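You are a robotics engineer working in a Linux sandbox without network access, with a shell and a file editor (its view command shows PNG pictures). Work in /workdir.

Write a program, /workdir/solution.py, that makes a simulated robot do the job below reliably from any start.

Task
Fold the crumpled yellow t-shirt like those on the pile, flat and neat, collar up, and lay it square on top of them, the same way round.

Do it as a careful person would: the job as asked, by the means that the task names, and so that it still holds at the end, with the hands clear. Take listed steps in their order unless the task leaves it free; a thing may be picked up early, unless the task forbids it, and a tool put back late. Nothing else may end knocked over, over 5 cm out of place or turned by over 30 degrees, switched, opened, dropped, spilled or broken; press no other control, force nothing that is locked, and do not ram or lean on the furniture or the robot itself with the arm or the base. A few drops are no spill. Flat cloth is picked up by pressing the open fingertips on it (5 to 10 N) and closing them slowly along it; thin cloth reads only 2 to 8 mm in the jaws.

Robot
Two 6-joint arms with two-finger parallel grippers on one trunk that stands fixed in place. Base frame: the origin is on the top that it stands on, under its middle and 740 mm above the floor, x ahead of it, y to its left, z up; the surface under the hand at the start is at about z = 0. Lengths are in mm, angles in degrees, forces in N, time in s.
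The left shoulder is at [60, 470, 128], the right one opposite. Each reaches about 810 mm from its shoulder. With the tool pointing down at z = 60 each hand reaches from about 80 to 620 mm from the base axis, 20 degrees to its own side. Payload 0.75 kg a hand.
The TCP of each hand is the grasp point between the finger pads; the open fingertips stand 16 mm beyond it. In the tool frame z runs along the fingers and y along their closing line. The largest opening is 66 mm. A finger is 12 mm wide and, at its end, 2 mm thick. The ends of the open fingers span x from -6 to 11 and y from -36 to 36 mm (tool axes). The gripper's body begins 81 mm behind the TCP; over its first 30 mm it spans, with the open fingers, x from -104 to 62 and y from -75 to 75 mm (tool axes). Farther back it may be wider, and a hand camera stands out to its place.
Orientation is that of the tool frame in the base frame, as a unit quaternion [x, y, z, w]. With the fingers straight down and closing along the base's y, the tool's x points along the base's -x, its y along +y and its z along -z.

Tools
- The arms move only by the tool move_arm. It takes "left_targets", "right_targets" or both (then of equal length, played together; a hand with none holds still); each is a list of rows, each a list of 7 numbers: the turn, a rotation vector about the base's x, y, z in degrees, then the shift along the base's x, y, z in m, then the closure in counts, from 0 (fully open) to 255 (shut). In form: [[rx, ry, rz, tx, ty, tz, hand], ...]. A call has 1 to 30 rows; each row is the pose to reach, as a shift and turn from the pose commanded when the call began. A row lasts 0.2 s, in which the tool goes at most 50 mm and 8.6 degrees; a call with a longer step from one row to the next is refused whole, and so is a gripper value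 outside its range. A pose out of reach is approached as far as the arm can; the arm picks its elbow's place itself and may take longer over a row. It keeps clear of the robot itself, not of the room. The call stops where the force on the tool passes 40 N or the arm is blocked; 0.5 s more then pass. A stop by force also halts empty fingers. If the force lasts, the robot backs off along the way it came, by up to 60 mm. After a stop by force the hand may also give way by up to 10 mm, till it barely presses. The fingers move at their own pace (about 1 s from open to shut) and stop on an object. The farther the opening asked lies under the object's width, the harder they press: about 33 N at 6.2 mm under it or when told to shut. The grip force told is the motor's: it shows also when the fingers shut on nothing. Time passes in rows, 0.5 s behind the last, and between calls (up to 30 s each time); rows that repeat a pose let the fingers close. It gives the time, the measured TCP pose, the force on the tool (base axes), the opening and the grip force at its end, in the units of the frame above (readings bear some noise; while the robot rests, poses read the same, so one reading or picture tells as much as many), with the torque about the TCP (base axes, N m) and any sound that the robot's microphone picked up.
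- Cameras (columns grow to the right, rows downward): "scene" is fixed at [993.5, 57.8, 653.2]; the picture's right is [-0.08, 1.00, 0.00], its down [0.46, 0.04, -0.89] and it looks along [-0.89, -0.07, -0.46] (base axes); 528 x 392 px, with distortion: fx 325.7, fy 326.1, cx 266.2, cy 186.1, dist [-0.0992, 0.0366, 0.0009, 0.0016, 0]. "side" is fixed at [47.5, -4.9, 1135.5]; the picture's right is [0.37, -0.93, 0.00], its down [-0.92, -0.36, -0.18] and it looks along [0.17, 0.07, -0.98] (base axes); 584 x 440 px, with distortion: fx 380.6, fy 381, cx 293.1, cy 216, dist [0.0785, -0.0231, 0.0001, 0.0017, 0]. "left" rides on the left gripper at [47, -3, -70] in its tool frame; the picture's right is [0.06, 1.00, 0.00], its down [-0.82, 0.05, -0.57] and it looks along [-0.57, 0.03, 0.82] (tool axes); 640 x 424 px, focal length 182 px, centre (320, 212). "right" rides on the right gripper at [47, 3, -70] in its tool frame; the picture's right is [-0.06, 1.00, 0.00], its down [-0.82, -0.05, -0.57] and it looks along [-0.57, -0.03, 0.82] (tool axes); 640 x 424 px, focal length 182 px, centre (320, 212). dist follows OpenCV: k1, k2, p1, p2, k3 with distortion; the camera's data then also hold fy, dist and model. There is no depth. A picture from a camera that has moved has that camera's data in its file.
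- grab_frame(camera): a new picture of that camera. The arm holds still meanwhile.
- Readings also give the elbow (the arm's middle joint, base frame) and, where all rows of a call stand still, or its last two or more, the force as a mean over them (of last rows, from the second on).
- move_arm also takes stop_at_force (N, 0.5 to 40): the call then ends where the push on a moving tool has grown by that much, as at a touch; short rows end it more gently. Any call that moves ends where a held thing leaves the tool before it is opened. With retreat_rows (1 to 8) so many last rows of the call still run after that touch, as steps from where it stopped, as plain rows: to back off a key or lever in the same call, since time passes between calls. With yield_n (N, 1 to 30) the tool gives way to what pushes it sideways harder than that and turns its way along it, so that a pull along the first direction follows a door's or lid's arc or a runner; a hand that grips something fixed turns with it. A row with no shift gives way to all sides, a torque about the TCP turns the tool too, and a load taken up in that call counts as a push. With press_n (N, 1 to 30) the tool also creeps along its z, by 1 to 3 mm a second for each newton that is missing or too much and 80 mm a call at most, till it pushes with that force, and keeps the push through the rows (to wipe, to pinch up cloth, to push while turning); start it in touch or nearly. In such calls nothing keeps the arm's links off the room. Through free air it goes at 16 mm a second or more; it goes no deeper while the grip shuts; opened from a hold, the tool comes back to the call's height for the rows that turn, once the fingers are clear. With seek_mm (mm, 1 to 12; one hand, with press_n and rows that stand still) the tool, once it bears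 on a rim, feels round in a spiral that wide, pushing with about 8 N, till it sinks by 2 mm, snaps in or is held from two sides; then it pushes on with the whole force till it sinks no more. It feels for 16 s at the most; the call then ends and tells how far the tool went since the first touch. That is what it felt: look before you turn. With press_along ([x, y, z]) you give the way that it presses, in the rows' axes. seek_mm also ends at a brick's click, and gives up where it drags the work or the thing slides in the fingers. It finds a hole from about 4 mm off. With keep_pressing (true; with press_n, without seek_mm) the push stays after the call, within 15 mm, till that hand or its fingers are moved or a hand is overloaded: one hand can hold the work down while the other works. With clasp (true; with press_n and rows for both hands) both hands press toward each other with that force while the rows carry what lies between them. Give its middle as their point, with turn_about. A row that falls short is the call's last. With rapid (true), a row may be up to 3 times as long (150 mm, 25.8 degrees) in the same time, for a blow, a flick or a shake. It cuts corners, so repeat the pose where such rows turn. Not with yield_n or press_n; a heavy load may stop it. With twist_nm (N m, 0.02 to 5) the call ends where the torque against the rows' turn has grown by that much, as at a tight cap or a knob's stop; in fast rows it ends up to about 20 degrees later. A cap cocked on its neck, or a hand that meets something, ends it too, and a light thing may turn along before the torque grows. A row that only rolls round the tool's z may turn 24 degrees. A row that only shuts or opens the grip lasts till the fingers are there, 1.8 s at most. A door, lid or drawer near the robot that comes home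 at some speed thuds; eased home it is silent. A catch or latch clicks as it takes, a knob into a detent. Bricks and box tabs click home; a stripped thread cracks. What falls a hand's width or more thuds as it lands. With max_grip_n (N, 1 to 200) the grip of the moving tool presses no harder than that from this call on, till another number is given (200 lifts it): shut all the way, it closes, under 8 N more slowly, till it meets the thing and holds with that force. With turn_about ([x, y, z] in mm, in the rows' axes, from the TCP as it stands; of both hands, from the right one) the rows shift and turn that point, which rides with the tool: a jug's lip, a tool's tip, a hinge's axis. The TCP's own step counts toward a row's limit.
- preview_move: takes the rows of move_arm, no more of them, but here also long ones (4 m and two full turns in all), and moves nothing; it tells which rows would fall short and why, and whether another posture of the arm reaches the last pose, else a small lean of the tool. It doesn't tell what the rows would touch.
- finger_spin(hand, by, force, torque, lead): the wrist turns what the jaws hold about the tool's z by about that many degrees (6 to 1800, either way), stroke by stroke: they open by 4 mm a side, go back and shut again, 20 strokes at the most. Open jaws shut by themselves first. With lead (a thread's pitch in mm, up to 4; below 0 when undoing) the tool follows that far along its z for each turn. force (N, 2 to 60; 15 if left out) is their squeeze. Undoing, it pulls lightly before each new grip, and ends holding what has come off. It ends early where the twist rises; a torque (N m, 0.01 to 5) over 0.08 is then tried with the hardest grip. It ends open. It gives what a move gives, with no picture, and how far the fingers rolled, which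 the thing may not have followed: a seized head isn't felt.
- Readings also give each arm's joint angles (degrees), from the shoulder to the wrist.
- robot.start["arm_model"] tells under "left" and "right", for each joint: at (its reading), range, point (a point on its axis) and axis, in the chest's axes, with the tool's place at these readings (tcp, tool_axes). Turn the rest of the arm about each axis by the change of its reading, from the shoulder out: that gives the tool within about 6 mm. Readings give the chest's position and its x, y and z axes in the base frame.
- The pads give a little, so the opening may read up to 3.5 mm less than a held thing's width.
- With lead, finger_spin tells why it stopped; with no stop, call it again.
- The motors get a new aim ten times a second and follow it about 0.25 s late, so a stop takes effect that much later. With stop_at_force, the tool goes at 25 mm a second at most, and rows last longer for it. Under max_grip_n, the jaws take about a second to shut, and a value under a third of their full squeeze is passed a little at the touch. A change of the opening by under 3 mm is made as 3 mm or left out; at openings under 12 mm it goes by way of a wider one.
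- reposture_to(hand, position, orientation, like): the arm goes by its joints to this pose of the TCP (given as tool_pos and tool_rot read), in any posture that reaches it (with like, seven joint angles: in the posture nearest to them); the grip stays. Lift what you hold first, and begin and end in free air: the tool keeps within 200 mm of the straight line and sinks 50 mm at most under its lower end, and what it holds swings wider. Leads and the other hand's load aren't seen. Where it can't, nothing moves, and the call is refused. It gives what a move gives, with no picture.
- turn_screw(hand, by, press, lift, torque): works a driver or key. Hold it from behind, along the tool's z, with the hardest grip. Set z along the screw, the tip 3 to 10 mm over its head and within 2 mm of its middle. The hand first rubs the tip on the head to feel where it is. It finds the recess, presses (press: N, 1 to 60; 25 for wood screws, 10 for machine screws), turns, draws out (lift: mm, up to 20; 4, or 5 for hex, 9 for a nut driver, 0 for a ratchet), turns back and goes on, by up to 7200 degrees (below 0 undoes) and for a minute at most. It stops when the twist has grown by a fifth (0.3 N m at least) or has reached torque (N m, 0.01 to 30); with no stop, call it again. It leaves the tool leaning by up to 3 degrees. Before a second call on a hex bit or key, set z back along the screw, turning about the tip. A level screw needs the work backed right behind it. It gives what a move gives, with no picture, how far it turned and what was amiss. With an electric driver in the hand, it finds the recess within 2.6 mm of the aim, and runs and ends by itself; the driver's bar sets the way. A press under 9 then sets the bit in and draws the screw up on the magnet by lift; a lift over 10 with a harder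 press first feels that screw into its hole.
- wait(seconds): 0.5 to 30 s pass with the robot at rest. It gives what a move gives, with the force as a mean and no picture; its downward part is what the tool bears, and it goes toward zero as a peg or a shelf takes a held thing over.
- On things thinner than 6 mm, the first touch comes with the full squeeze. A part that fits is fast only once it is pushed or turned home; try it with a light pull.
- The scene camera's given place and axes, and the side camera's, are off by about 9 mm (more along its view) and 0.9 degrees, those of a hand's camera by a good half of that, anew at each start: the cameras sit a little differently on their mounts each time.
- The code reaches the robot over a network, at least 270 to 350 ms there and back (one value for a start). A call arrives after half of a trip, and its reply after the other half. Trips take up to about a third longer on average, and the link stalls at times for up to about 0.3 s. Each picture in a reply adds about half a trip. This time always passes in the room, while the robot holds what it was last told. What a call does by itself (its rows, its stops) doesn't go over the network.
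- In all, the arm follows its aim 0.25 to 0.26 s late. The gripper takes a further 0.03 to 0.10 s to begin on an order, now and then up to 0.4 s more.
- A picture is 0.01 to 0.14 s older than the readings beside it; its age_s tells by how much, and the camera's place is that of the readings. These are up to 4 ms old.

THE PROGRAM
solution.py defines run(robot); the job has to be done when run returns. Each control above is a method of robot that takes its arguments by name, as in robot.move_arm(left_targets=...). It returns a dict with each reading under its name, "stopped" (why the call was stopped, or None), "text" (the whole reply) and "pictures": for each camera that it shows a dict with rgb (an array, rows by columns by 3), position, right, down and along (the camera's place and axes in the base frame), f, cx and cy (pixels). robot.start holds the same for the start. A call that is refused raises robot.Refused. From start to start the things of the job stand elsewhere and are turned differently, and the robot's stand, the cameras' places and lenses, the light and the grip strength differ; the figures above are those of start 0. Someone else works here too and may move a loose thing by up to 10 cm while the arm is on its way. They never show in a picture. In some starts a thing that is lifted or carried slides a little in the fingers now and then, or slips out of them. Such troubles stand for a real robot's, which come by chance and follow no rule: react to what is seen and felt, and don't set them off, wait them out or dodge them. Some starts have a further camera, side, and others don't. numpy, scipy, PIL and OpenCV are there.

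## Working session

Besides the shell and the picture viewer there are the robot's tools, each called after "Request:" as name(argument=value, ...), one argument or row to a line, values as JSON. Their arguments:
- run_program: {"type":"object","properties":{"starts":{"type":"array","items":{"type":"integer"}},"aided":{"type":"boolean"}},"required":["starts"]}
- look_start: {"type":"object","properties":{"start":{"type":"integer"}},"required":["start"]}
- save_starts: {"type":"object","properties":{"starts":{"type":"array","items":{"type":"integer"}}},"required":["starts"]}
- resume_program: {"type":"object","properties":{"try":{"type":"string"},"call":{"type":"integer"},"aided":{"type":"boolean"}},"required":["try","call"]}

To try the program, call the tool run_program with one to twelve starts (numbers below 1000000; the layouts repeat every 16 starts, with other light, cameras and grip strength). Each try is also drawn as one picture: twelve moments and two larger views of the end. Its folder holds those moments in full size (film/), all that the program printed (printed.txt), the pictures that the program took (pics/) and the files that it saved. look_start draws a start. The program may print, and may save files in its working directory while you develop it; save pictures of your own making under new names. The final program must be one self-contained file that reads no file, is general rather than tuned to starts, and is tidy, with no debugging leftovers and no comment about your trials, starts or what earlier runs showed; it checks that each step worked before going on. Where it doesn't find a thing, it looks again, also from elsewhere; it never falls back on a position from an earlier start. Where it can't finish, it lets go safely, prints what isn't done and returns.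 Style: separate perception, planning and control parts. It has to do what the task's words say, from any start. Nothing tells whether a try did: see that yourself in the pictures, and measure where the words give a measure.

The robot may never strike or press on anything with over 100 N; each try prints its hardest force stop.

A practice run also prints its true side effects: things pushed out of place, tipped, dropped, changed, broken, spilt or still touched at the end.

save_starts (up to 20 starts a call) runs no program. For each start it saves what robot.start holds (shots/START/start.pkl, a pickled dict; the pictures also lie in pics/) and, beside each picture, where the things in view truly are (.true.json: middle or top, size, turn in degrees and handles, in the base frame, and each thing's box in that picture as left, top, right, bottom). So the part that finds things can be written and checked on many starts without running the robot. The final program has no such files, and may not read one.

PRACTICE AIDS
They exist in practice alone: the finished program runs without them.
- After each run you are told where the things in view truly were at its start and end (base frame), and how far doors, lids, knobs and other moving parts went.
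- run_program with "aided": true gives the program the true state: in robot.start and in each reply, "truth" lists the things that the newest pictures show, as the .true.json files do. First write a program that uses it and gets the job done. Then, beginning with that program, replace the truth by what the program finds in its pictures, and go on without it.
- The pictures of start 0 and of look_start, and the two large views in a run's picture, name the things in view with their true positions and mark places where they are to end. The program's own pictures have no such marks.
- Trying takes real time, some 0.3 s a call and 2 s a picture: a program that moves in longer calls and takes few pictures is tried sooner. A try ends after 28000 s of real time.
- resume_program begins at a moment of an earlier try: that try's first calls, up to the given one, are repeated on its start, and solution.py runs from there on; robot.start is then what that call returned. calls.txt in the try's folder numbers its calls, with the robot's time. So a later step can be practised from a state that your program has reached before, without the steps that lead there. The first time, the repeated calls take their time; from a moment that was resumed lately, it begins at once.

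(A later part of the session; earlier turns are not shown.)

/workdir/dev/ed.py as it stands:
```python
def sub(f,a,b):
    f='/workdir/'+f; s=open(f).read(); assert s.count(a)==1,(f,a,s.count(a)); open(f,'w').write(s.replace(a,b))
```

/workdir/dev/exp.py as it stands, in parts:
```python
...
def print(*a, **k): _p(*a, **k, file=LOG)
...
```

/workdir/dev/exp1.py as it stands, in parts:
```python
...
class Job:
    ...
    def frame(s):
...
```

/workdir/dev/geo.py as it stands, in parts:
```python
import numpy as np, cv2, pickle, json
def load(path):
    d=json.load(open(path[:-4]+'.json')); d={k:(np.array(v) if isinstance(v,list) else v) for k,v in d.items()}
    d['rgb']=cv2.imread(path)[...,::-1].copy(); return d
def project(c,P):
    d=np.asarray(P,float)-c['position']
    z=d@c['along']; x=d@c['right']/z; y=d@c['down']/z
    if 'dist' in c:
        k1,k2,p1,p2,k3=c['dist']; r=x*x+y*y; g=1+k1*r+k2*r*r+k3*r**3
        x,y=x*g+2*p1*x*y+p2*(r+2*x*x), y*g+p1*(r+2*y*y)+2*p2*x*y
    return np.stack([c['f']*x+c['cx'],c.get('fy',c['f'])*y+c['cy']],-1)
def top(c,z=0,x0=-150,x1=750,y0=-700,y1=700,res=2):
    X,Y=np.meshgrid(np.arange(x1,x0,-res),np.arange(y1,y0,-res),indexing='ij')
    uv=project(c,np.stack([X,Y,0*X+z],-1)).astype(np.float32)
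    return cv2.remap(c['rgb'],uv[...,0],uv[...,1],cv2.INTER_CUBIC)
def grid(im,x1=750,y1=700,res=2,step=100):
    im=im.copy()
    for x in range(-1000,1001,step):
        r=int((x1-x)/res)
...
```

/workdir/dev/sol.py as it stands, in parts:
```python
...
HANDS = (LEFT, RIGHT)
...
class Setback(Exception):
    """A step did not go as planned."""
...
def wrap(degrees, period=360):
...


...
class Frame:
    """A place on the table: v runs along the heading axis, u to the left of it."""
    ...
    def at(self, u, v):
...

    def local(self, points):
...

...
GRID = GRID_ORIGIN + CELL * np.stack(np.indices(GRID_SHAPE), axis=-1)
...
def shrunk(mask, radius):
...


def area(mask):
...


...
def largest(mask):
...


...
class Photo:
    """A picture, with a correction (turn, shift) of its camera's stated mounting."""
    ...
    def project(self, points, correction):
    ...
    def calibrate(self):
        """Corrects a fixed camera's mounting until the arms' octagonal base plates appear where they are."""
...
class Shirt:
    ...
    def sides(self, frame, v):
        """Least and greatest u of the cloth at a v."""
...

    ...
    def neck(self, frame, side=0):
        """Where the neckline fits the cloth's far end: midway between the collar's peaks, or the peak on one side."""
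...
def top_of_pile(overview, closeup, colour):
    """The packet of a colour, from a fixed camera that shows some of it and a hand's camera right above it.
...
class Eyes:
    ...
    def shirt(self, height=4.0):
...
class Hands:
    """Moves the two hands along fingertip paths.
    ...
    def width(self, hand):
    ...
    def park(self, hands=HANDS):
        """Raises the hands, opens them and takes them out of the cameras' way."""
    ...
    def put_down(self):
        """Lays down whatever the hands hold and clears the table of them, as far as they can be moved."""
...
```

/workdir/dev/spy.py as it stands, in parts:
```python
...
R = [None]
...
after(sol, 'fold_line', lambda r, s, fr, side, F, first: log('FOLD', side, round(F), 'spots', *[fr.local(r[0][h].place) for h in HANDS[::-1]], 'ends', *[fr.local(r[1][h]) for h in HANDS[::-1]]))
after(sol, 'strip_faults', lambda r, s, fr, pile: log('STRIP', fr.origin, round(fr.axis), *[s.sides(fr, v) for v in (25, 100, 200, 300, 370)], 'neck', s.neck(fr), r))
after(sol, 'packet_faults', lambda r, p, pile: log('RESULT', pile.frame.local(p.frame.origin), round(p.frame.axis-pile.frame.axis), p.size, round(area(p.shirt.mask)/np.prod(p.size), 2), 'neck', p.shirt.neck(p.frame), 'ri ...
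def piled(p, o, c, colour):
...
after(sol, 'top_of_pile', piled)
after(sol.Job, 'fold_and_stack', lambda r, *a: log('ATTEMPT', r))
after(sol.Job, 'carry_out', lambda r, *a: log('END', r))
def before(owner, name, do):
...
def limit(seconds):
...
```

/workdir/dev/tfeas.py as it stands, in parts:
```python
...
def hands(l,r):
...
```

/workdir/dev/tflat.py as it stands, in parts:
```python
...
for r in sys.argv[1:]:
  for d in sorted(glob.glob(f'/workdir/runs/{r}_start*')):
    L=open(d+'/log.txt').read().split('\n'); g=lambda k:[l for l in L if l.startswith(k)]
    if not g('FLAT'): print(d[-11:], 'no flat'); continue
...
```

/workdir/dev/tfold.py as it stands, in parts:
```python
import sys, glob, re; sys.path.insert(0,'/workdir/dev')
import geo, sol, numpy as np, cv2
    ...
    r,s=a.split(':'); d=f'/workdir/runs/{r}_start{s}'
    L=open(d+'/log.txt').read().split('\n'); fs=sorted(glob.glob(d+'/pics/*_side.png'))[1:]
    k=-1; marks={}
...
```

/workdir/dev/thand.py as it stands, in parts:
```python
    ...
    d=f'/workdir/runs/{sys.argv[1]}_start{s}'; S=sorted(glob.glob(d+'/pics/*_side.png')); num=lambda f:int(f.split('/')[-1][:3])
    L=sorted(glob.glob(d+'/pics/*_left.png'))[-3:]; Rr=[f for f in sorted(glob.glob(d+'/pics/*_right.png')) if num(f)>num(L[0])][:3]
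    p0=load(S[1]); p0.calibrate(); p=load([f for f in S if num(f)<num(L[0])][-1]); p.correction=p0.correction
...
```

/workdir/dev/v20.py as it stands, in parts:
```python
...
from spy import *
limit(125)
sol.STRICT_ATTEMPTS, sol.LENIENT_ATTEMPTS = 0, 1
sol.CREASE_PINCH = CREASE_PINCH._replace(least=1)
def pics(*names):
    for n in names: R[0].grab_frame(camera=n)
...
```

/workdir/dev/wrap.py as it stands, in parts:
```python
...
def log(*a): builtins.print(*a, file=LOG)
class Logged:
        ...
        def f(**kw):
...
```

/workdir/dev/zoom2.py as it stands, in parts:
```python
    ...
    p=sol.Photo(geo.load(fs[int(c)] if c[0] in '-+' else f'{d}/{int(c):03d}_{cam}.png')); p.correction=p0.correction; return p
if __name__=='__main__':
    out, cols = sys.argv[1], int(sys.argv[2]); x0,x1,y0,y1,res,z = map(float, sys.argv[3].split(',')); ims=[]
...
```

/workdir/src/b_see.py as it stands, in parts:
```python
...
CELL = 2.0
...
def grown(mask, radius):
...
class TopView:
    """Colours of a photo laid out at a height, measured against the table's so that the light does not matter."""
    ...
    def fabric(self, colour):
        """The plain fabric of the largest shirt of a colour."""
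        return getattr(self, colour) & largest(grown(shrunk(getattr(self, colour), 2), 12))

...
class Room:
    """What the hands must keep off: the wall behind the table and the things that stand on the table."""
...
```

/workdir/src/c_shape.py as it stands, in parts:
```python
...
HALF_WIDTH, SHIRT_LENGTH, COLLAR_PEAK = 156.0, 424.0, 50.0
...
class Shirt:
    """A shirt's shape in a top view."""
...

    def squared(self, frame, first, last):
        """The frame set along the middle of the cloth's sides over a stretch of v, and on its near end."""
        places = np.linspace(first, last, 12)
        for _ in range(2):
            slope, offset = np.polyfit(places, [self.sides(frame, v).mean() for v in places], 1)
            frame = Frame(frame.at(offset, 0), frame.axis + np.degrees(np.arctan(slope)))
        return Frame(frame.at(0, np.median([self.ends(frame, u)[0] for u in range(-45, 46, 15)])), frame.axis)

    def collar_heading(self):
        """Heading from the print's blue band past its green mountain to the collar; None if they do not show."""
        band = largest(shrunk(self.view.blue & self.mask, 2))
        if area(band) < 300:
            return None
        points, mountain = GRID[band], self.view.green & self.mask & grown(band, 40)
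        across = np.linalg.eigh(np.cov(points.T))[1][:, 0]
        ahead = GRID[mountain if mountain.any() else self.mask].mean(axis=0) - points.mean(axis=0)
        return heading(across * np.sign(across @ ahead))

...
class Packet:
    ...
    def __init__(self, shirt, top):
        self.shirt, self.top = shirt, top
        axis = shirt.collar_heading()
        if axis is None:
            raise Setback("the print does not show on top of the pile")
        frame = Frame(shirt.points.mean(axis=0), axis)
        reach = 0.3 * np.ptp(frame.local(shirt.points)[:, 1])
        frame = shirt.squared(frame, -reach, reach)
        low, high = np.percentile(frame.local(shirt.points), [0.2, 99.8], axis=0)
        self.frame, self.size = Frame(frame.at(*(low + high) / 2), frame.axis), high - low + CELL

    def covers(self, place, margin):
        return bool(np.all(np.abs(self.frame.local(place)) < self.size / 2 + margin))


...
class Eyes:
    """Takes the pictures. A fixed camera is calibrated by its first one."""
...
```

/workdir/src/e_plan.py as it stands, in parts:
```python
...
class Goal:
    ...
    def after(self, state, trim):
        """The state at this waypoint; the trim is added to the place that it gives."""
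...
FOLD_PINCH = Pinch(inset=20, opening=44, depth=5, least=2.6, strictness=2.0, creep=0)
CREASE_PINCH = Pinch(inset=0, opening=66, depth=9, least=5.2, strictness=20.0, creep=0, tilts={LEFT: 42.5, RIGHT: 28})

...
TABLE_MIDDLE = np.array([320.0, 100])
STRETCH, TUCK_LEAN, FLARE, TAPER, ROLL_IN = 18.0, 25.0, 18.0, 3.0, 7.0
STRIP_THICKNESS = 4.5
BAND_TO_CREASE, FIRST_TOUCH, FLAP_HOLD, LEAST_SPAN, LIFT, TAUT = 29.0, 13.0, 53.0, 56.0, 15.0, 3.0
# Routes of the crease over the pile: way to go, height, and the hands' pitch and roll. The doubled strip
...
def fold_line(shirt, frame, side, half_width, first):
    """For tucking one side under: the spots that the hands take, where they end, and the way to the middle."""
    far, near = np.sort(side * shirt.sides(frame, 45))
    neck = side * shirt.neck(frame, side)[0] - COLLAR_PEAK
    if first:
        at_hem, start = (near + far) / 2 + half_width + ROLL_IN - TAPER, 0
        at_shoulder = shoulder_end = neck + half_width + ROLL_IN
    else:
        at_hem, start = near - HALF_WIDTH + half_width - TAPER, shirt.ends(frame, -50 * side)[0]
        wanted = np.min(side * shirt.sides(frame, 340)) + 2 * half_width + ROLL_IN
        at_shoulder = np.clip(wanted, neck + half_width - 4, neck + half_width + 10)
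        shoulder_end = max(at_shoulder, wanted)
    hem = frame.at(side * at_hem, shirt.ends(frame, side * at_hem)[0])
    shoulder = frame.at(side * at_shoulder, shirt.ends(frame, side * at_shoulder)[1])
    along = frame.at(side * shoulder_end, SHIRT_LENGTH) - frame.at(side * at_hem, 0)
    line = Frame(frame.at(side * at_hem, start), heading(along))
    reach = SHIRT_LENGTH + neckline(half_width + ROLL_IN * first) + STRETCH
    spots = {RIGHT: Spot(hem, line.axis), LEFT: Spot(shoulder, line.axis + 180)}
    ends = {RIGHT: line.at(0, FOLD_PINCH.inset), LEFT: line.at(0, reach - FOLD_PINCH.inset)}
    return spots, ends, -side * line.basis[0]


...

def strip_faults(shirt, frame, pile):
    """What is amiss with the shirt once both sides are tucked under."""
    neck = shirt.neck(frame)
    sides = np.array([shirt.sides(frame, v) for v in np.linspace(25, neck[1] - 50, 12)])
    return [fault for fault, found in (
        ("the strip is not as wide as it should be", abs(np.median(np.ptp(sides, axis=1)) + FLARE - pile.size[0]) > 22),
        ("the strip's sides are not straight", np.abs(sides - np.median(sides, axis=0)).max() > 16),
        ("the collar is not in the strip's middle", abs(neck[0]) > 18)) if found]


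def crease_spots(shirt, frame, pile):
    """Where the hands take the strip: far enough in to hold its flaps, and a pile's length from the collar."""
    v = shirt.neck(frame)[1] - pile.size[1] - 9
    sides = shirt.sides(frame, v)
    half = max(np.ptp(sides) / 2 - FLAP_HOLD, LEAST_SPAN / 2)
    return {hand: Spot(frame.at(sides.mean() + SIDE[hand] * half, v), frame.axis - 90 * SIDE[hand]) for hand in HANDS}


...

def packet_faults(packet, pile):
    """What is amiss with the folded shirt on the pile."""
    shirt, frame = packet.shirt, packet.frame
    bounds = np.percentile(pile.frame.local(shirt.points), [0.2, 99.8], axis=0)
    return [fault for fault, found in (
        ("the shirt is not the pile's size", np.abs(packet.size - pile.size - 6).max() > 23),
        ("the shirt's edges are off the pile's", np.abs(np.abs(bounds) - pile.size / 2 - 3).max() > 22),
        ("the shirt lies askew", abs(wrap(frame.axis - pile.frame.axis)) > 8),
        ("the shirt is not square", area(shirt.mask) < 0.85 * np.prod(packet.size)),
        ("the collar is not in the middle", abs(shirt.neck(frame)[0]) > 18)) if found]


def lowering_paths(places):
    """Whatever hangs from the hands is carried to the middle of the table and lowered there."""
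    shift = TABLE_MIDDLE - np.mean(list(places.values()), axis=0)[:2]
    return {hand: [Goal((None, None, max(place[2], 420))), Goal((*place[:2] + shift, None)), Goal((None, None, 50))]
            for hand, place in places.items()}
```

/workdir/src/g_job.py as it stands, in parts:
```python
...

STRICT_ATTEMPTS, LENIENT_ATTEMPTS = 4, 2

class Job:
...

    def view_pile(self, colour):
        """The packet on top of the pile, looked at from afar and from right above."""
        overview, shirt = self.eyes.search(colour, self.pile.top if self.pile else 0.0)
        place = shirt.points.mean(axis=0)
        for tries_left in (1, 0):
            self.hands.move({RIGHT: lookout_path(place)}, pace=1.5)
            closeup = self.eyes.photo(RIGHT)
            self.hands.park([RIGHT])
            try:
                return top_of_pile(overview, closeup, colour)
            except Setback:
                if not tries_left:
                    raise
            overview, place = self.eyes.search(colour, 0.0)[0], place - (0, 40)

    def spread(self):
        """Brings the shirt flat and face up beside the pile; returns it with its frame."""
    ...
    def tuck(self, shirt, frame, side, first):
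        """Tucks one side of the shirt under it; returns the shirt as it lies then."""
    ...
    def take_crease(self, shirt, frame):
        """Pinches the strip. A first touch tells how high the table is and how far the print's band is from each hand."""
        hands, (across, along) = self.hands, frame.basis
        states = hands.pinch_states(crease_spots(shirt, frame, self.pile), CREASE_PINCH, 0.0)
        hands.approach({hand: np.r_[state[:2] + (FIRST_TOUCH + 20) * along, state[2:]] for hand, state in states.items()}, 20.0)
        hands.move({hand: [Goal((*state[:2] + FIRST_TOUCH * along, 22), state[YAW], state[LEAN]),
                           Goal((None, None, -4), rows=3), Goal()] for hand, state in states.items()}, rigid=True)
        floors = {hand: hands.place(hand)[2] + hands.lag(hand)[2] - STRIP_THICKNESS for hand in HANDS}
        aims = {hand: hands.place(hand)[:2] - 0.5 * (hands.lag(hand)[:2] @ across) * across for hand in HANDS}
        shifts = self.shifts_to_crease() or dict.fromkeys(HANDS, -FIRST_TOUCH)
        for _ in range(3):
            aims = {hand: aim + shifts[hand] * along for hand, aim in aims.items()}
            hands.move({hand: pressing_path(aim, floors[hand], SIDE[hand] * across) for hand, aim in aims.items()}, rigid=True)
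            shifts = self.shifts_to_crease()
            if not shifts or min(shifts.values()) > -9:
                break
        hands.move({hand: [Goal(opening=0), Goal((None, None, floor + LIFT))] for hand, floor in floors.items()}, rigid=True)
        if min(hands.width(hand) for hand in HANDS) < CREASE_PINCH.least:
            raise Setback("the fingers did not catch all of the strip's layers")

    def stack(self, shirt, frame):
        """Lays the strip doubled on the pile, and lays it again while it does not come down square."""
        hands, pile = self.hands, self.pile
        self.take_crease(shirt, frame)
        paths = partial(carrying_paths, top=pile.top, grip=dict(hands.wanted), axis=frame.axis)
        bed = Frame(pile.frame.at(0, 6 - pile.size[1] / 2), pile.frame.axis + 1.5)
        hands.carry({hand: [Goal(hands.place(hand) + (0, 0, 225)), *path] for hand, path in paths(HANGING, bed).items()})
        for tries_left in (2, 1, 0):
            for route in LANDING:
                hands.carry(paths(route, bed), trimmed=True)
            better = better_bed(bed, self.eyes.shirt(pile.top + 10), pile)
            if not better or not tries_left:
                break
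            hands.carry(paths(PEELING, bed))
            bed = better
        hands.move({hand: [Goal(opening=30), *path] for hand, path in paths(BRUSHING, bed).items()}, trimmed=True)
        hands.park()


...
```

```bash
cd /workdir; cat > dev/tpack.py <<'EOF'
import sys, glob, re, pickle; sys.path.insert(0,'/workdir/dev')
import geo, sol, numpy as np, cv2
from sol import *
np.set_printoptions(precision=0, suppress=True, linewidth=200)
def packets(d):
    L=open(d+'/log.txt').read()
    if 'PILE yellow' not in L: return
    S=sorted(glob.glob(d+'/pics/*_side.png'))[1:]; H=sorted(glob.glob(d+'/pics/*_right.png'))[1:]
    p0=Photo(geo.load(S[0])); p0.calibrate(); n=lambda f:int(f.split('/')[-1].split('_')[0])
    def pair(h):
        o=Photo(geo.load([s for s in S if n(s)<n(h)][-1])); o.correction=p0.correction; return o,Photo(geo.load(h))
    return top_of_pile(*pair(H[0]),'red'), top_of_pile(*pair(H[-1]),'yellow'), pair(H[-1])[1]
if __name__=='__main__':
    ims=[]
    for d in sorted(sum([glob.glob(f'/workdir/runs/{r}_start*') for r in sys.argv[2:]],[])):
        r=packets(d)
        if not r: continue
        pile,p,ph=r; fr=p.frame; sh=p.shirt
        band=lambda q: np.ptp(q.frame.local(GRID[largest(shrunk(q.shirt.view.blue & q.shirt.mask,2))])[:,0])
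        vs=np.linspace(25-p.size[1]/2,p.size[1]/2-40,12); sd=np.array([sh.sides(fr,v) for v in vs])
        dev=[np.abs(sd[:,i]-np.polyval(np.polyfit(vs,sd[:,i],1),vs)).max() for i in (0,1)]
        ps=np.array([sh.sides(pile.frame,v) for v in (-75,0,65)])*(-1,1)-pile.size[0]/2
        try: nk=sh.neck(fr)
        except Setback: nk=None
        inner=shrunk(sh.view.yellow & sh.mask,8)&(fr.local(GRID)[...,1]<p.size[1]/2-70); li=sh.view.light; m=inner.astype(np.float32)
        bl=lambda s: cv2.GaussianBlur(li*m,(0,0),s)/np.maximum(cv2.GaussianBlur(m,(0,0),s),1e-3)
        rough=(bl(2)-bl(10))[inner]
        print(d[-11:],p.size,'fill %.3f (pile %.3f)'%(area(sh.mask)/np.prod(p.size),area(pile.shirt.mask)/np.prod(pile.size)),'band',band(p).round(),band(pile).round(),'w',np.ptp(sd,axis=1)[[0,5,11]],'dev',np.array(dev),'edges',ps.ravel(),'neck',nk,'rough %.3f %.3f'%(rough.std(),np.percentile(rough,1)))
        U,V=np.meshgrid(np.arange(125,-125,-0.9),np.arange(140,-140,-0.9))
        uv=ph.project(np.dstack([pile.frame.at(U,V),0*U+p.top-10]),np.zeros(6)).astype(np.float32); im=cv2.remap(ph.data['rgb'],uv[...,0],uv[...,1],cv2.INTER_CUBIC)
        cv2.putText(im,d[-11:],(3,12),0,.45,(255,255,255)); ims.append(im)
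    cols=5; ims+=[0*ims[0]]*(-len(ims)%cols)
    cv2.imwrite(sys.argv[1],np.vstack([np.hstack(ims[i:i+cols]) for i in range(0,len(ims),cols)])[...,::-1])
EOF
rm -f view/*.png; python3 dev/tpack.py view/a.png 020 019
```

```text
019_start16 [169. 213.] fill 0.883 (pile 0.938) band 103.0 122.0 w [138. 153. 168.] dev [2. 3.] edges [-24. -16. -20.  -4. -12.   4.] neck [  4. 108.] rough 0.034 -0.175
019_start18 [206. 233.] fill 0.865 (pile 0.945) band 117.0 124.0 w [173. 188. 204.] dev [2. 5.] edges [-6. -6.  2. 13. 10. 18.] neck [ -4. 119.] rough 0.028 -0.100
019_start19 [178. 220.] fill 0.899 (pile 0.939) band 114.0 122.0 w [159. 164. 178.] dev [3. 3.] edges [ -8. -16.  -1. -12.   5.  -5.] neck [  6. 111.] rough 0.034 -0.088
019_start21 [175. 217.] fill 0.836 (pile 0.940) band 110.0 124.0 w [131. 151. 176.] dev [5. 3.] edges [-18. -18.  -8. -11.   5.  -5.] neck None rough 0.047 -0.142
019_start22 [186. 220.] fill 0.888 (pile 0.941) band 36.0 124.0 w [151. 178. 177.] dev [11.  3.] edges [-18. -12.  -5.   3.  -1.   9.] neck None rough 0.033 -0.095
019_start23 [172. 220.] fill 0.875 (pile 0.942) band 111.0 124.0 w [137. 153. 173.] dev [1. 1.] edges [-19. -19. -19.  -4. -16.  10.] neck [-10. 111.] rough 0.020 -0.065
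019_start24 [198. 216.] fill 0.903 (pile 0.946) band 122.0 122.0 w [168. 180. 202.] dev [1. 3.] edges [-7. -3.  7.  3. 14. 10.] neck [  2. 112.] rough 0.024 -0.083
019_start25 [178. 223.] fill 0.850 (pile 0.945) band 108.0 124.0 w [136. 156. 180.] dev [2. 2.] edges [-27. -17. -14. -10.   2.  -2.] neck [ -2. 113.] rough 0.033 -0.074
019_start26 [204. 215.] fill 0.885 (pile 0.939) band 120.0 124.0 w [161. 188. 206.] dev [4. 3.] edges [-17.   2.   4.   8.  12.  14.] neck [-10. 111.] rough 0.030 -0.064
019_start27 [206. 233.] fill 0.870 (pile 0.942) band 118.0 126.0 w [167. 184. 208.] dev [2. 4.] edges [  6. -16.  16.  -8.  25.   2.] neck [ -4. 119.] rough 0.020 -0.058
020_start16 [178. 218.] fill 0.909 (pile 0.938) band 118.0 122.0 w [158. 166. 180.] dev [2. 3.] edges [ -8. -12.   1.  -8.   4.  -2.] neck [ -6. 110.] rough 0.018 -0.050
020_start19 [193. 220.] fill 0.875 (pile 0.938) band 126.0 124.0 w [158. 175. 194.] dev [2. 3.] edges [-11.  -9.  -0.  -0.   7.  11.] neck [-24. 109.] rough 0.016 -0.058
020_start20 [184. 222.] fill 0.899 (pile 0.946) band 128.0 124.0 w [160. 170. 186.] dev [1. 4.] edges [ -3. -12.   9. -17.  18. -12.] neck [ -4. 111.] rough 0.021 -0.077
020_start21 [194. 225.] fill 0.906 (pile 0.942) band 123.0 124.0 w [173. 184. 193.] dev [1. 4.] edges [ 12. -10.   9.   0.   9.   3.] neck [  4. 116.] rough 0.026 -0.084
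020_start22 [193. 226.] fill 0.896 (pile 0.939) band 124.0 126.0 w [161. 179. 196.] dev [3. 2.] edges [-8. -8.  6. -6. 18. -3.] neck [-10. 113.] rough 0.021 -0.082
020_start24 [187. 216.] fill 0.916 (pile 0.941) band 123.0 122.0 w [164. 178. 188.] dev [2. 2.] edges [ -1. -11.   5.  -1.   6.   4.] neck [ -6. 108.] rough 0.013 -0.051
020_start25 [192. 221.] fill 0.857 (pile 0.941) band 122.0 124.0 w [147. 176. 194.] dev [3. 2.] edges [-14. -13.  -1.   3.   4.  10.] neck [-12. 109.] rough 0.024 -0.084
020_start26 [190. 217.] fill 0.878 (pile 0.938) band 120.0 124.0 w [155. 176. 190.] dev [2. 2.] edges [-12.  -4.  -3.   4.   4.   7.] neck [-12. 110.] rough 0.018 -0.037
020_start27 [192. 229.] fill 0.900 (pile 0.942) band 128.0 126.0 w [164. 180. 192.] dev [3. 3.] edges [-7. -8.  4.  2.  9.  2.] neck [ 10. 115.] rough 0.022 -0.088
020_start29 [197. 221.] fill 0.899 (pile 0.942) band 128.0 126.0 w [164. 184. 198.] dev [3. 2.] edges [  2. -10.   7.   2.  11.   7.] neck [ -6. 113.] rough 0.020 -0.052
```

View /workdir/view/a.png

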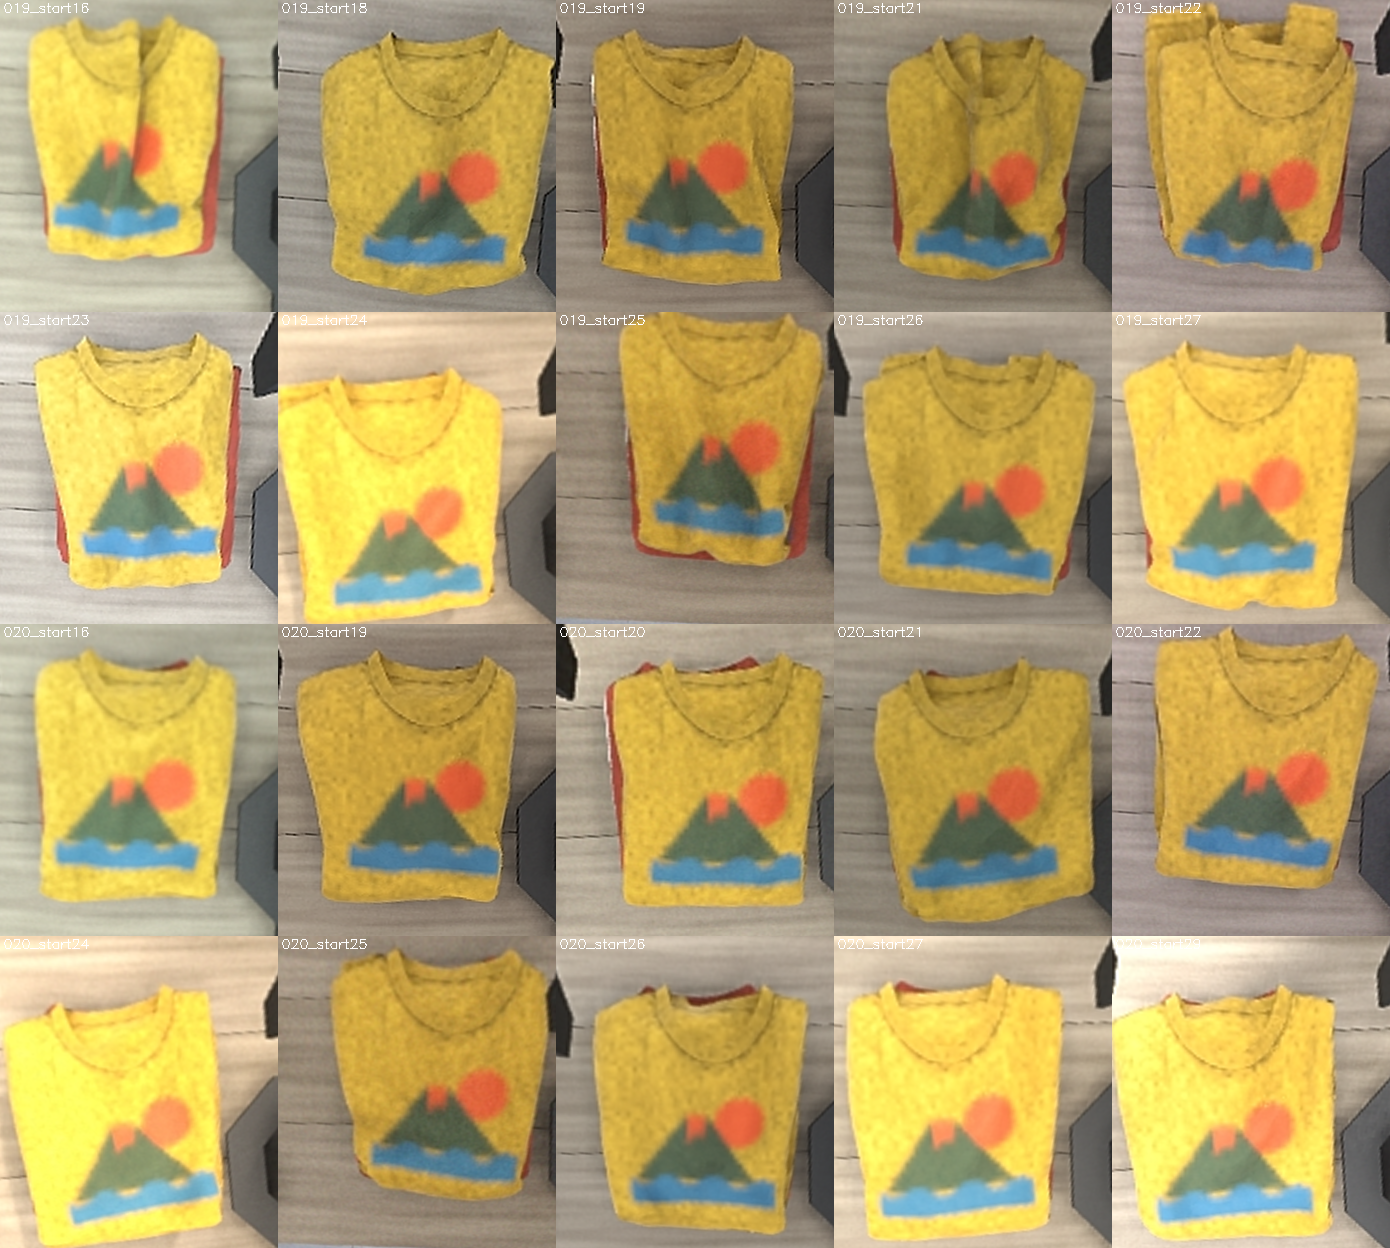

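```bash
cd /workdir; cp -r src dev/old/src20; cat > /tmp/e21.py <<'EOF'
import sys; sys.path.insert(0,'/workdir/dev')
from ed import sub
B='src/b_see.py'; C='src/c_shape.py'; P='src/e_plan.py'; J='src/g_job.py'
def between(f,a,b,new):
    s=open('/workdir/'+f).read(); i=s.index(a); j=s.index(b,i); sub(f,s[i:j],new)
sub(B,'''        """The plain fabric of the largest shirt of a colour."""
        return getattr(self, colour) & largest(grown(shrunk(getattr(self, colour), 2), 12))''',
'''        """The plain fabric of the largest shirt of a colour, on both sides of its print."""
        plain = getattr(self, colour)
        core = shrunk(plain, 2)
        return plain & largest(grown(core | shrunk(self.blue, 2) & grown(core, 12), 12))''')
sub(C,'''    def collar_heading(self):
        """Heading from the print's blue band past its green mountain to the collar; None if they do not show."""
        band = largest(shrunk(self.view.blue & self.mask, 2))
''','''    def band(self):
        """The blue band at the foot of the print."""
        return largest(shrunk(self.view.blue & self.mask, 2))

    def collar_heading(self):
        """Heading from the print's blue band past its green mountain to the collar; None if they do not show."""
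        band = self.band()
''')
sub(C,'''    def squared(self, frame, first, last):''','''    def bulge(self, frame, first, last):
        """How far the cloth's sides stray from straight lines over a stretch of v."""
        places = np.linspace(first, last, 20)
        sides = np.array([self.sides(frame, v) for v in places])
        return np.abs(sides - np.vander(places, 2) @ np.polyfit(places, sides, 1)).max()

    def squared(self, frame, first, last):''')
sub(C,'''high - low + CELL

''','''high - low + CELL
        self.fill = area(shirt.mask) / np.prod(self.size)
        self.band_length = np.ptp(frame.local(GRID[shirt.band()])[:, 0])

''')
sub(P,"BAND_TO_CREASE, FIRST_TOUCH, FLAP_HOLD, LEAST_SPAN, LIFT, TAUT = 29.0,","BAND_TO_CREASE, FIRST_TOUCH, FLAP_HOLD, LEAST_SPAN, LIFT, TAUT = 31.0,")
sub(P,"depth=9, least=5.2, strictness=20.0","depth=9, least=0.7, strictness=20.0")
sub(P,"STRETCH, TUCK_LEAN, FLARE, TAPER, ROLL_IN = 18.0, 25.0, 18.0, 3.0, 7.0","STRETCH, TUCK_LEAN, FLARE, ROLL_IN = 18.0, 25.0, 18.0, 8.0")
between(P,"    if first:\n        at_hem, start","    hem = frame.at(side * at_hem","""    if first:
        at_hem, start = (near + far) / 2 + half_width + ROLL_IN / 2, 0
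        at_shoulder = shoulder_end = neck + half_width + ROLL_IN
    else:
        at_hem, start = (near - HALF_WIDTH + far + 3 * half_width + ROLL_IN / 2) / 2, shirt.ends(frame, -50 * side)[0]
        full_width = np.min(side * shirt.sides(frame, 340)) + 2 * half_width + ROLL_IN
        at_shoulder = neck + half_width + np.clip((full_width - neck - half_width) / 2, 0, 7)
        shoulder_end = max(at_shoulder, full_width)
""")
between(P,"def strip_faults","def crease_spots",'''def strip_flaws(shirt, frame, pile):
    """What may be amiss once both sides are tucked under, each as a share of what is allowed."""
    neck = shirt.neck(frame)
    at_hem, at_shoulders = (np.ptp(shirt.sides(frame, v)) + FLARE - pile.size[0] for v in (40, neck[1] - 80))
    return {"the strip is not as wide as it should be": max(abs(at_hem - 2) / 17, abs(at_shoulders) / 13),
            "the strip's sides are not straight": shirt.bulge(frame, 25, neck[1] - 50) / 10,
            "the collar is not in the strip's middle": abs(neck[0] - 3) / 14}


''')
between(P,"def packet_faults","def lowering_paths",'''def packet_flaws(packet, pile):
    """What may be amiss with the folded shirt on the pile, each as a share of what is allowed."""
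    shirt, frame, end = packet.shirt, packet.frame, packet.size[1] / 2
    neck = shirt.neck(frame)
    sides = np.abs([shirt.sides(pile.frame, v) for v in (-70, 0, 65)]) - pile.size[0] / 2
    ends = np.abs(np.percentile(pile.frame.local(shirt.points)[:, 1], [0.2, 99.8])) - pile.size[1] / 2
    return {"the shirt is not the pile's size": np.abs(packet.size - pile.size - 7).max() / 18,
            "the shirt's edges are off the pile's": np.abs(np.r_[sides.ravel(), ends] - 3).max() / 18,
            "the shirt lies askew": abs(wrap(frame.axis - pile.frame.axis)) / 6,
            "the shirt is not square": (pile.fill - packet.fill) / 0.07,
            "the shirt is not smooth": (pile.band_length - packet.band_length) / 9,
            "a part of the shirt sticks out": max(shirt.bulge(frame, 25 - end, end - 40), end - neck[1]) / 10,
            "the collar is not in the middle": abs(neck[0]) / 15}


''')
between(J,"STRICT_ATTEMPTS, LENIENT","    def view_pile",'''# The share of what is allowed up to which each attempt accepts a flaw, and the share that the task itself allows.
SLACKS, TASK_SLACK = (1.0, 1.0, 1.0, 1.15, 1.15, 1.3, 1.3, np.inf), 1.3


class Job:
    def __init__(self, robot):
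        self.eyes, self.hands = Eyes(robot), Hands(robot)
        self.pile, self.slack, self.face_down = None, SLACKS[0], False

    def carry_out(self):
        """Folds and stacks the shirt, anew if it comes out badly; returns what is amiss in the end."""
        self.hands.park()
        self.hands.room = Room(self.eyes.shirt().view)
        for self.slack in SLACKS:
            try:
                return [flaw for flaw, share in self.fold_and_stack().items() if share > TASK_SLACK]
            except Setback as setback:
                trouble = str(setback)
                self.hands.put_down()
        return ["the shirt is not folded and stacked", trouble]

    def check(self, flaws):
        worst = max(flaws, key=flaws.get)
        if flaws[worst] > self.slack:
            raise Setback(worst)
        return flaws

    def fold_and_stack(self):
        self.pile = self.pile or self.view_pile("red")
        shirt, frame = self.spread()
        for side in (-1, 1):
            shirt = self.tuck(shirt, frame, side, first=side < 0)
        frame = shirt.squared(frame, 40, 370)
        self.check(strip_flaws(shirt, frame, self.pile))
        self.pile = self.view_pile("red")
        self.stack(shirt, frame)
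        return self.check(packet_flaws(self.view_pile("yellow"), self.pile))

''')
sub(J,"min(shifts.values()) > -9","min(shifts.values()) > -11")
sub(J,'''        if min(hands.width(hand) for hand in HANDS) < CREASE_PINCH.least:
            raise Setback("the fingers did not catch all of the strip's layers")
''','''        self.check({f"the {hand} hand did not catch the strip with its flap": abs(hands.width(hand) - 6.4) / 1.9 for hand in HANDS})
''')
sub(J,"pile.frame.at(0, 6 - pile.size[1] / 2)","pile.frame.at(3, 6 - pile.size[1] / 2)")
sub('dev/spy.py',"after(sol, 'strip_faults', lambda r, s, fr, pile: log('STRIP', fr.origin, round(fr.axis), *[s.sides(fr, v) for v in (25, 100, 200, 300, 370)], 'neck', s.neck(fr), r))",
"short = lambda r: ' '.join('%.2f' % v for v in r.values())\nafter(sol, 'strip_flaws', lambda r, s, fr, pile: log('STRIP', fr.origin, round(fr.axis), *[s.sides(fr, v) for v in (25, 100, 200, 300, 370)], 'neck', s.neck(fr), short(r)))")
sub('dev/spy.py',"after(sol, 'packet_faults'","after(sol, 'packet_flaws'")
sub('dev/spy.py',"round(p.top-pile.top), r))","round(p.top-pile.top), short(r)))")
sub('dev/spy.py',"lambda r, *a: log('ATTEMPT', r))","lambda r, *a: log('ATTEMPT', short(r)))")
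EOF
python3 /tmp/e21.py && python3 dev/build.py && cat > /tmp/t.py <<'EOF'
import sys,glob,re; sys.path.insert(0,'/workdir/dev')
from tpack import *
num=lambda s:[float(x) for x in re.findall(r'-?\d+\.?\d*',s)]
for d in sorted(glob.glob('/workdir/runs/020_start*')+glob.glob('/workdir/runs/017_start*')):
    r=packets(d); out=''
    if r:
        try: out=' '.join('%.2f'%v for v in packet_flaws(r[1],r[0]).values())
        except Setback as e: out=str(e)
    L=open(d+'/log.txt').read().split('\n'); fs=sorted(glob.glob(d+'/pics/*_side.png'))[1:]; k=-1; kk=None
    for l in L:
        if ' pic ' in l: k+=1
        if l.startswith('FLAT'): f=num(l)
        if l.startswith('LOOK tuck'): kk=k
    p0=Photo(geo.load(fs[0])); p0.calibrate(); p=Photo(geo.load(fs[kk])); p.correction=p0.correction; sh=Shirt(TopView(p,7),'yellow')
    class pile: size=[179,215]
    try: st=' '.join('%.2f'%v for v in strip_flaws(sh,sh.squared(Frame(f[:2],f[2]),40,370),pile).values())
    except Setback as e: st=str(e)
    print(d[-11:],int(area(sh.mask)/100),st,'|',out)
EOF
python3 /tmp/t.py
```

```text
017_start16 721 0.87 0.40 0.36 | 
017_start18 745 1.66 0.41 0.21 | 1.32 0.74 0.35 0.69 -0.24 0.32 0.93
017_start19 681 0.25 0.28 0.21 | 0.25 1.20 0.19 0.50 0.20 0.35 0.27
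017_start20 684 1.04 0.65 0.21 | 1.19 1.38 0.36 0.97 -0.22 0.27 0.40
017_start21 780 2.18 0.44 0.79 | 1.24 0.69 0.40 0.37 0.19 0.39 0.67
017_start22 652 1.21 0.30 1.07 | 
017_start23 672 0.66 0.49 0.50 | the collar does not show at the shirt's far end
017_start24 688 0.07 0.39 0.36 | 
017_start25 691 0.47 1.02 1.07 | 
017_start26 770 1.79 0.26 0.36 | 2.40 1.49 0.14 0.94 0.02 0.49 1.20
017_start27 755 1.67 0.50 0.50 | 1.32 0.90 0.06 0.40 -0.02 0.73 0.67
017_start29 737 1.02 0.66 0.21 | 
020_start16 670 0.42 0.52 0.07 | 0.41 0.83 0.03 0.42 0.45 0.29 0.40
020_start18 598 the collar does not show at the shirt's far end | 
020_start19 652 0.74 0.24 1.21 | 0.43 0.71 0.28 0.91 -0.23 0.38 1.60
020_start20 682 0.22 0.34 0.79 | 0.16 1.10 0.70 0.66 -0.45 0.34 0.27
020_start21 718 0.86 0.38 0.93 | 0.50 0.74 0.91 0.51 0.08 0.38 0.27
020_start22 675 0.33 0.26 1.07 | 0.32 0.86 0.81 0.62 0.24 0.27 0.67
020_start23 627 1.12 1.00 0.21 | 
020_start24 668 0.40 0.34 0.93 | 0.42 0.80 0.36 0.36 -0.08 0.25 0.40
020_start25 681 0.31 0.29 0.93 | 0.30 0.94 0.14 1.20 0.23 0.36 0.80
020_start26 667 0.42 0.49 0.36 | 0.34 0.79 0.12 0.86 0.47 0.27 0.80
020_start27 665 0.73 0.53 0.36 | 0.32 0.67 0.13 0.60 -0.22 0.35 0.67
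020_start29 687 0.44 0.37 0.07 | 0.55 0.62 0.43 0.62 -0.23 0.41 0.40
```

```bash
cd /workdir; python3 - <<'EOF'
s=open('/workdir/dev/v20.py').read()
s=s.replace("limit(125)\nsol.STRICT_ATTEMPTS, sol.LENIENT_ATTEMPTS = 0, 1\nsol.CREASE_PINCH = CREASE_PINCH._replace(least=1)\n","limit(340)\nsol.SLACKS = (1e9,)*4\n")
s+='''
MODE = {16: 'strip', 18: 'strip', 20: 'strip', 22: 'strip', 19: 'catch', 21: 'catch', 23: 'held', 24: 'held'}.get(START, 'final')
DONE = []
def force(mode):
    def f(*a, **k):
        if mode == MODE and not DONE: DONE.append(1); log('FORCED', mode); raise Setback('forced')
    return f
after(sol, 'strip_flaws', force('strip')); after(sol.Job, 'take_crease', force('catch')); after(sol, 'better_bed', force('held')); after(sol, 'packet_flaws', force('final'))
before(sol.Job, 'fold_and_stack', lambda *a: DONE.append(1) if R[0].t > 60 else None)
'''
open('/workdir/dev/v21.py','w').write(s)
EOF
nproc; for s in 16 19 23 25; do (timeout 560 python3 dev/mock.py $s dev/v21.py "flat=(330,100,10,True)" 2>&1 | grep -v overstretch | tail -4 > /tmp/m$s.txt) & done; wait; for s in 16 19 23 25; do cat /tmp/m$s.txt; grep -A14 FORCED mock/m_start$s/log.txt | cut -c1-200; tail -2 mock/m_start$s/log.txt; done
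```

```text
2
Not done: the shirt is not folded and stacked; out of time
mock 16 sim 386 real 388
FORCED strip
SETBACK in fold_and_stack : forced
  #46 t=92.3 real=0 cpu=0.2 | l [302. 540. 236.] F[0 0 0] w66.0  
  #47 t=93.5 real=0 cpu=0.0 | r [ 302. -540.  236.] F[0 0 0] w66.0  
  #48 t=94.7 real=0 cpu=0.0 | l [302. 540. 236.] F[0 0 0] w66.0 | r [ 302. -540.  236.] F[0 0 0] w66.0  
  #49 pic [[113, 41, 2], [123, 7, 2], [421, 78, 4], [420, 143, 2]] [516.0, 138.0, 2.0] 0 20 corners [[0, 0]] red []
LOOK spread area 708
  #50 t=97.8 real=0 cpu=0.2 | l [110.  99.  39.] F[0 0 0] w30.0  
  #51 t=99.8 real=1 cpu=0.0 | l [110.  99.  31.] F[0 0 0] w4.5  
PINCH left [108. 100.] (8, 30, 3, 0.7, 1.0, 10, {'left': 0, 'right': 0}) dev -5 lean [0. 0.] held 4.5 at [108. 100.  15.]
  #52 t=103.2 real=4 cpu=0.1 | l [362.   4. 582.] F[0 0 0] w4.5  
  #53 t=108.1 real=8 cpu=0.1 | l [332. 538.  42.] F[0 0 0] w4.5  
  #54 pic [[328, 542, 11], [185, 421, 2], [408, 217, 20], [327, 130, 2]] [352.0, 206.0, 2.0] 0 47 corners [[0, 0]] red []
LOOK take_both_ends area 606
  #55 t=111.5 real=6 cpu=0.2 | r [434. 153.  42.] F[0 0 0] w34.0  
  #199 t=383.6 real=1 cpu=0.0 | l [340. 344. 120.] F[0 0 0] w34.0 | r [ 302. -143.  120.] F[0 0 0] w34.0  
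  #200 t=385.8 real=0 cpu=0.1 | l [303. 539. 236.] F[0 0 0] w66.0 | r [ 302. -539.  236.] F[0 0 0] w66.0  
Not done: the shirt is not folded and stacked; out of time
mock 19 sim 377 real 365
FORCED catch
SETBACK in stack : forced
SETBACK in fold_and_stack : forced
  #64 t=122.0 real=6 cpu=0.2 | l [308. 143.  71.] F[0 0 0] w10.0 | r [332.  59.  71.] F[0 0 0] w8.0  
  #65 t=123.6 real=3 cpu=0.0 | l [308. 143. 124.] F[0 0 0] w34.0 | r [332.  59. 124.] F[0 0 0] w34.0  
  #66 t=126.4 real=0 cpu=0.1 | l [302. 539. 236.] F[0 0 0] w66.0 | r [ 303. -539.  236.] F[0 0 0] w66.0  
  #67 pic [[367, 113, 2], [323, 88, 2], [270, 78, 2], [361, 96, 2]] [316.0, 131.0, 2.0] 0 36 corners [[0, 0]] red []
LOOK spread area 191
  #68 t=129.3 real=0 cpu=0.2 | l [248. 178.  39.] F[0 0 0] w30.0  
  #69 t=131.3 real=3 cpu=0.0 | l [248. 178.  31.] F[0 0 0] w5.5  
PINCH left [246. 180.] (8, 30, 3, 0.7, 1.0, 10, {'left': 0, 'right': 0}) dev 0 lean [0. 0.] held 5.5 at [246. 180.  15.]
  #70 t=134.7 real=5 cpu=0.1 | l [363.   4. 582.] F[0 0 0] w5.5  
  #71 t=139.6 real=8 cpu=0.1 | l [332. 538.  42.] F[0 0 0] w5.5  
  #72 pic [[350, 448, 2], [354, 324, 2], [265, 388, 2], [325, 239, 24]] [382.0, 339.0, 2.0] 0 50 corners [[0, 0]] red []
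LOOK take_both_ends area 261
  #189 t=374.3 real=1 cpu=0.0 | l [356. 339. 120.] F[0 0 0] w34.0 | r [ 285. -138.  120.] F[0 0 0] w34.0  
  #190 t=376.9 real=1 cpu=0.1 | l [303. 540. 236.] F[0 0 0] w66.0 | r [ 302. -539.  236.] F[0 0 0] w66.0  
Not done: the shirt is not folded and stacked; the fingers did not catch the cloth
mock 23 sim 325 real 336
FORCED held
SETBACK in stack : forced
SETBACK in fold_and_stack : forced
  #65 t=120.7 real=7 cpu=0.3 | l [320. 148.  70.] F[0 0 0] w9.5 | r [325.  56.  70.] F[0 0 0] w9.0  
  #66 t=122.2 real=3 cpu=0.0 | l [320. 148. 126.] F[0 0 0] w34.0 | r [325.  56. 126.] F[0 0 0] w34.0  
  #67 t=124.8 real=0 cpu=0.1 | l [302. 539. 236.] F[0 0 0] w66.0 | r [ 303. -538.  236.] F[0 0 0] w66.0  
  #68 pic [[347, 166, 2], [293, 81, 2], [359, 86, 2], [309, 83, 2]] [310.0, 130.0, 2.0] 0 38 corners [[0, 0]] red []
LOOK spread area 243
  #69 t=127.5 real=0 cpu=0.2 | l [290. 188.  39.] F[0 0 0] w30.0  
  #70 t=129.5 real=3 cpu=0.0 | l [290. 188.  31.] F[0 0 0] w5.0  
PINCH left [289. 190.] (8, 30, 3, 0.7, 1.0, 10, {'left': 0, 'right': 0}) dev 0 lean [0. 0.] held 5.0 at [289. 190.  15.]
  #71 t=132.9 real=6 cpu=0.1 | l [363.   4. 582.] F[0 0 0] w5.0  
  #72 t=137.7 real=8 cpu=0.1 | l [332. 538.  42.] F[0 0 0] w5.0  
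  #73 pic [[378, 534, 2], [406, 335, 2], [376, 290, 2], [347, 208, 2]] [355.0, 238.0, 2.0] 0 52 corners [[0, 0]] red []
LOOK take_both_ends area 362
  #175 t=324.5 real=0 cpu=0.0 | l [302. 540. 236.] F[0 0 0] w66.0 | r [ 302. -540.  236.] F[0 0 0] w66.0  
END ['the shirt is not folded and stacked', 'the fingers did not catch the cloth']
MOCK reach left [295. 128.   8.] 289.3664521692132 [ -46.   14.  134. -111.   21.  134.]
MOCK reach left [295. 128.   8.] 289.3664521692132 [ -46.   14.  134. -111.   21.  134.]
Not done: the shirt is not folded and stacked; the fingers did not catch the cloth
mock 25 sim 215 real 193
FORCED final
SETBACK in fold_and_stack : forced
  #85 t=149.3 real=0 cpu=0.3 | l [302. 540. 236.] F[0 0 0] w66.0  
  #86 t=150.5 real=0 cpu=0.0 | r [ 302. -540.  236.] F[0 0 0] w66.0  
  #87 t=151.7 real=0 cpu=0.0 | l [302. 540. 236.] F[0 0 0] w66.0 | r [ 302. -540.  236.] F[0 0 0] w66.0  
  #88 pic [[195, -212, 64], [184, -243, 64], [140, -301, 83], [165, -227, 64]] [223.0, -274.0, 64.0] 0 91 corners [[0, 0]] red []
LOOK spread area 465
  #89 pic [[195, -212, 64], [184, -243, 64], [140, -301, 83], [165, -227, 64]] [223.0, -274.0, 64.0] 0 91 corners [[0, 0]] red []
LOOK take_both_ends area 397
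  #90 t=155.8 real=0 cpu=0.2 | l [  48. -183.  108.] F[0 0 0] w30.0  
  #91 t=157.8 real=0 cpu=0.0 | l [  48. -183.  100.] F[0 0 0] w0.0  
  #92 t=159.4 real=0 cpu=0.0 | l [  53. -188.  111.] F[0 0 0] w40.0  
  #93 t=161.6 real=0 cpu=0.0 | l [  54. -188.  100.] F[0 0 0] w0.0  
  #94 t=163.4 real=0 cpu=0.0 | l [  59. -192.  112.] F[0 0 0] w50.0  
  #95 t=165.8 real=0 cpu=0.0 | l [  59. -194.  100.] F[0 0 0] w0.0  
  #123 t=214.9 real=0 cpu=0.0 | l [302. 540. 236.] F[0 0 0] w66.0 | r [ 302. -540.  236.] F[0 0 0] w66.0  
END ['the shirt is not folded and stacked', 'the fingers did not catch the cloth']
```

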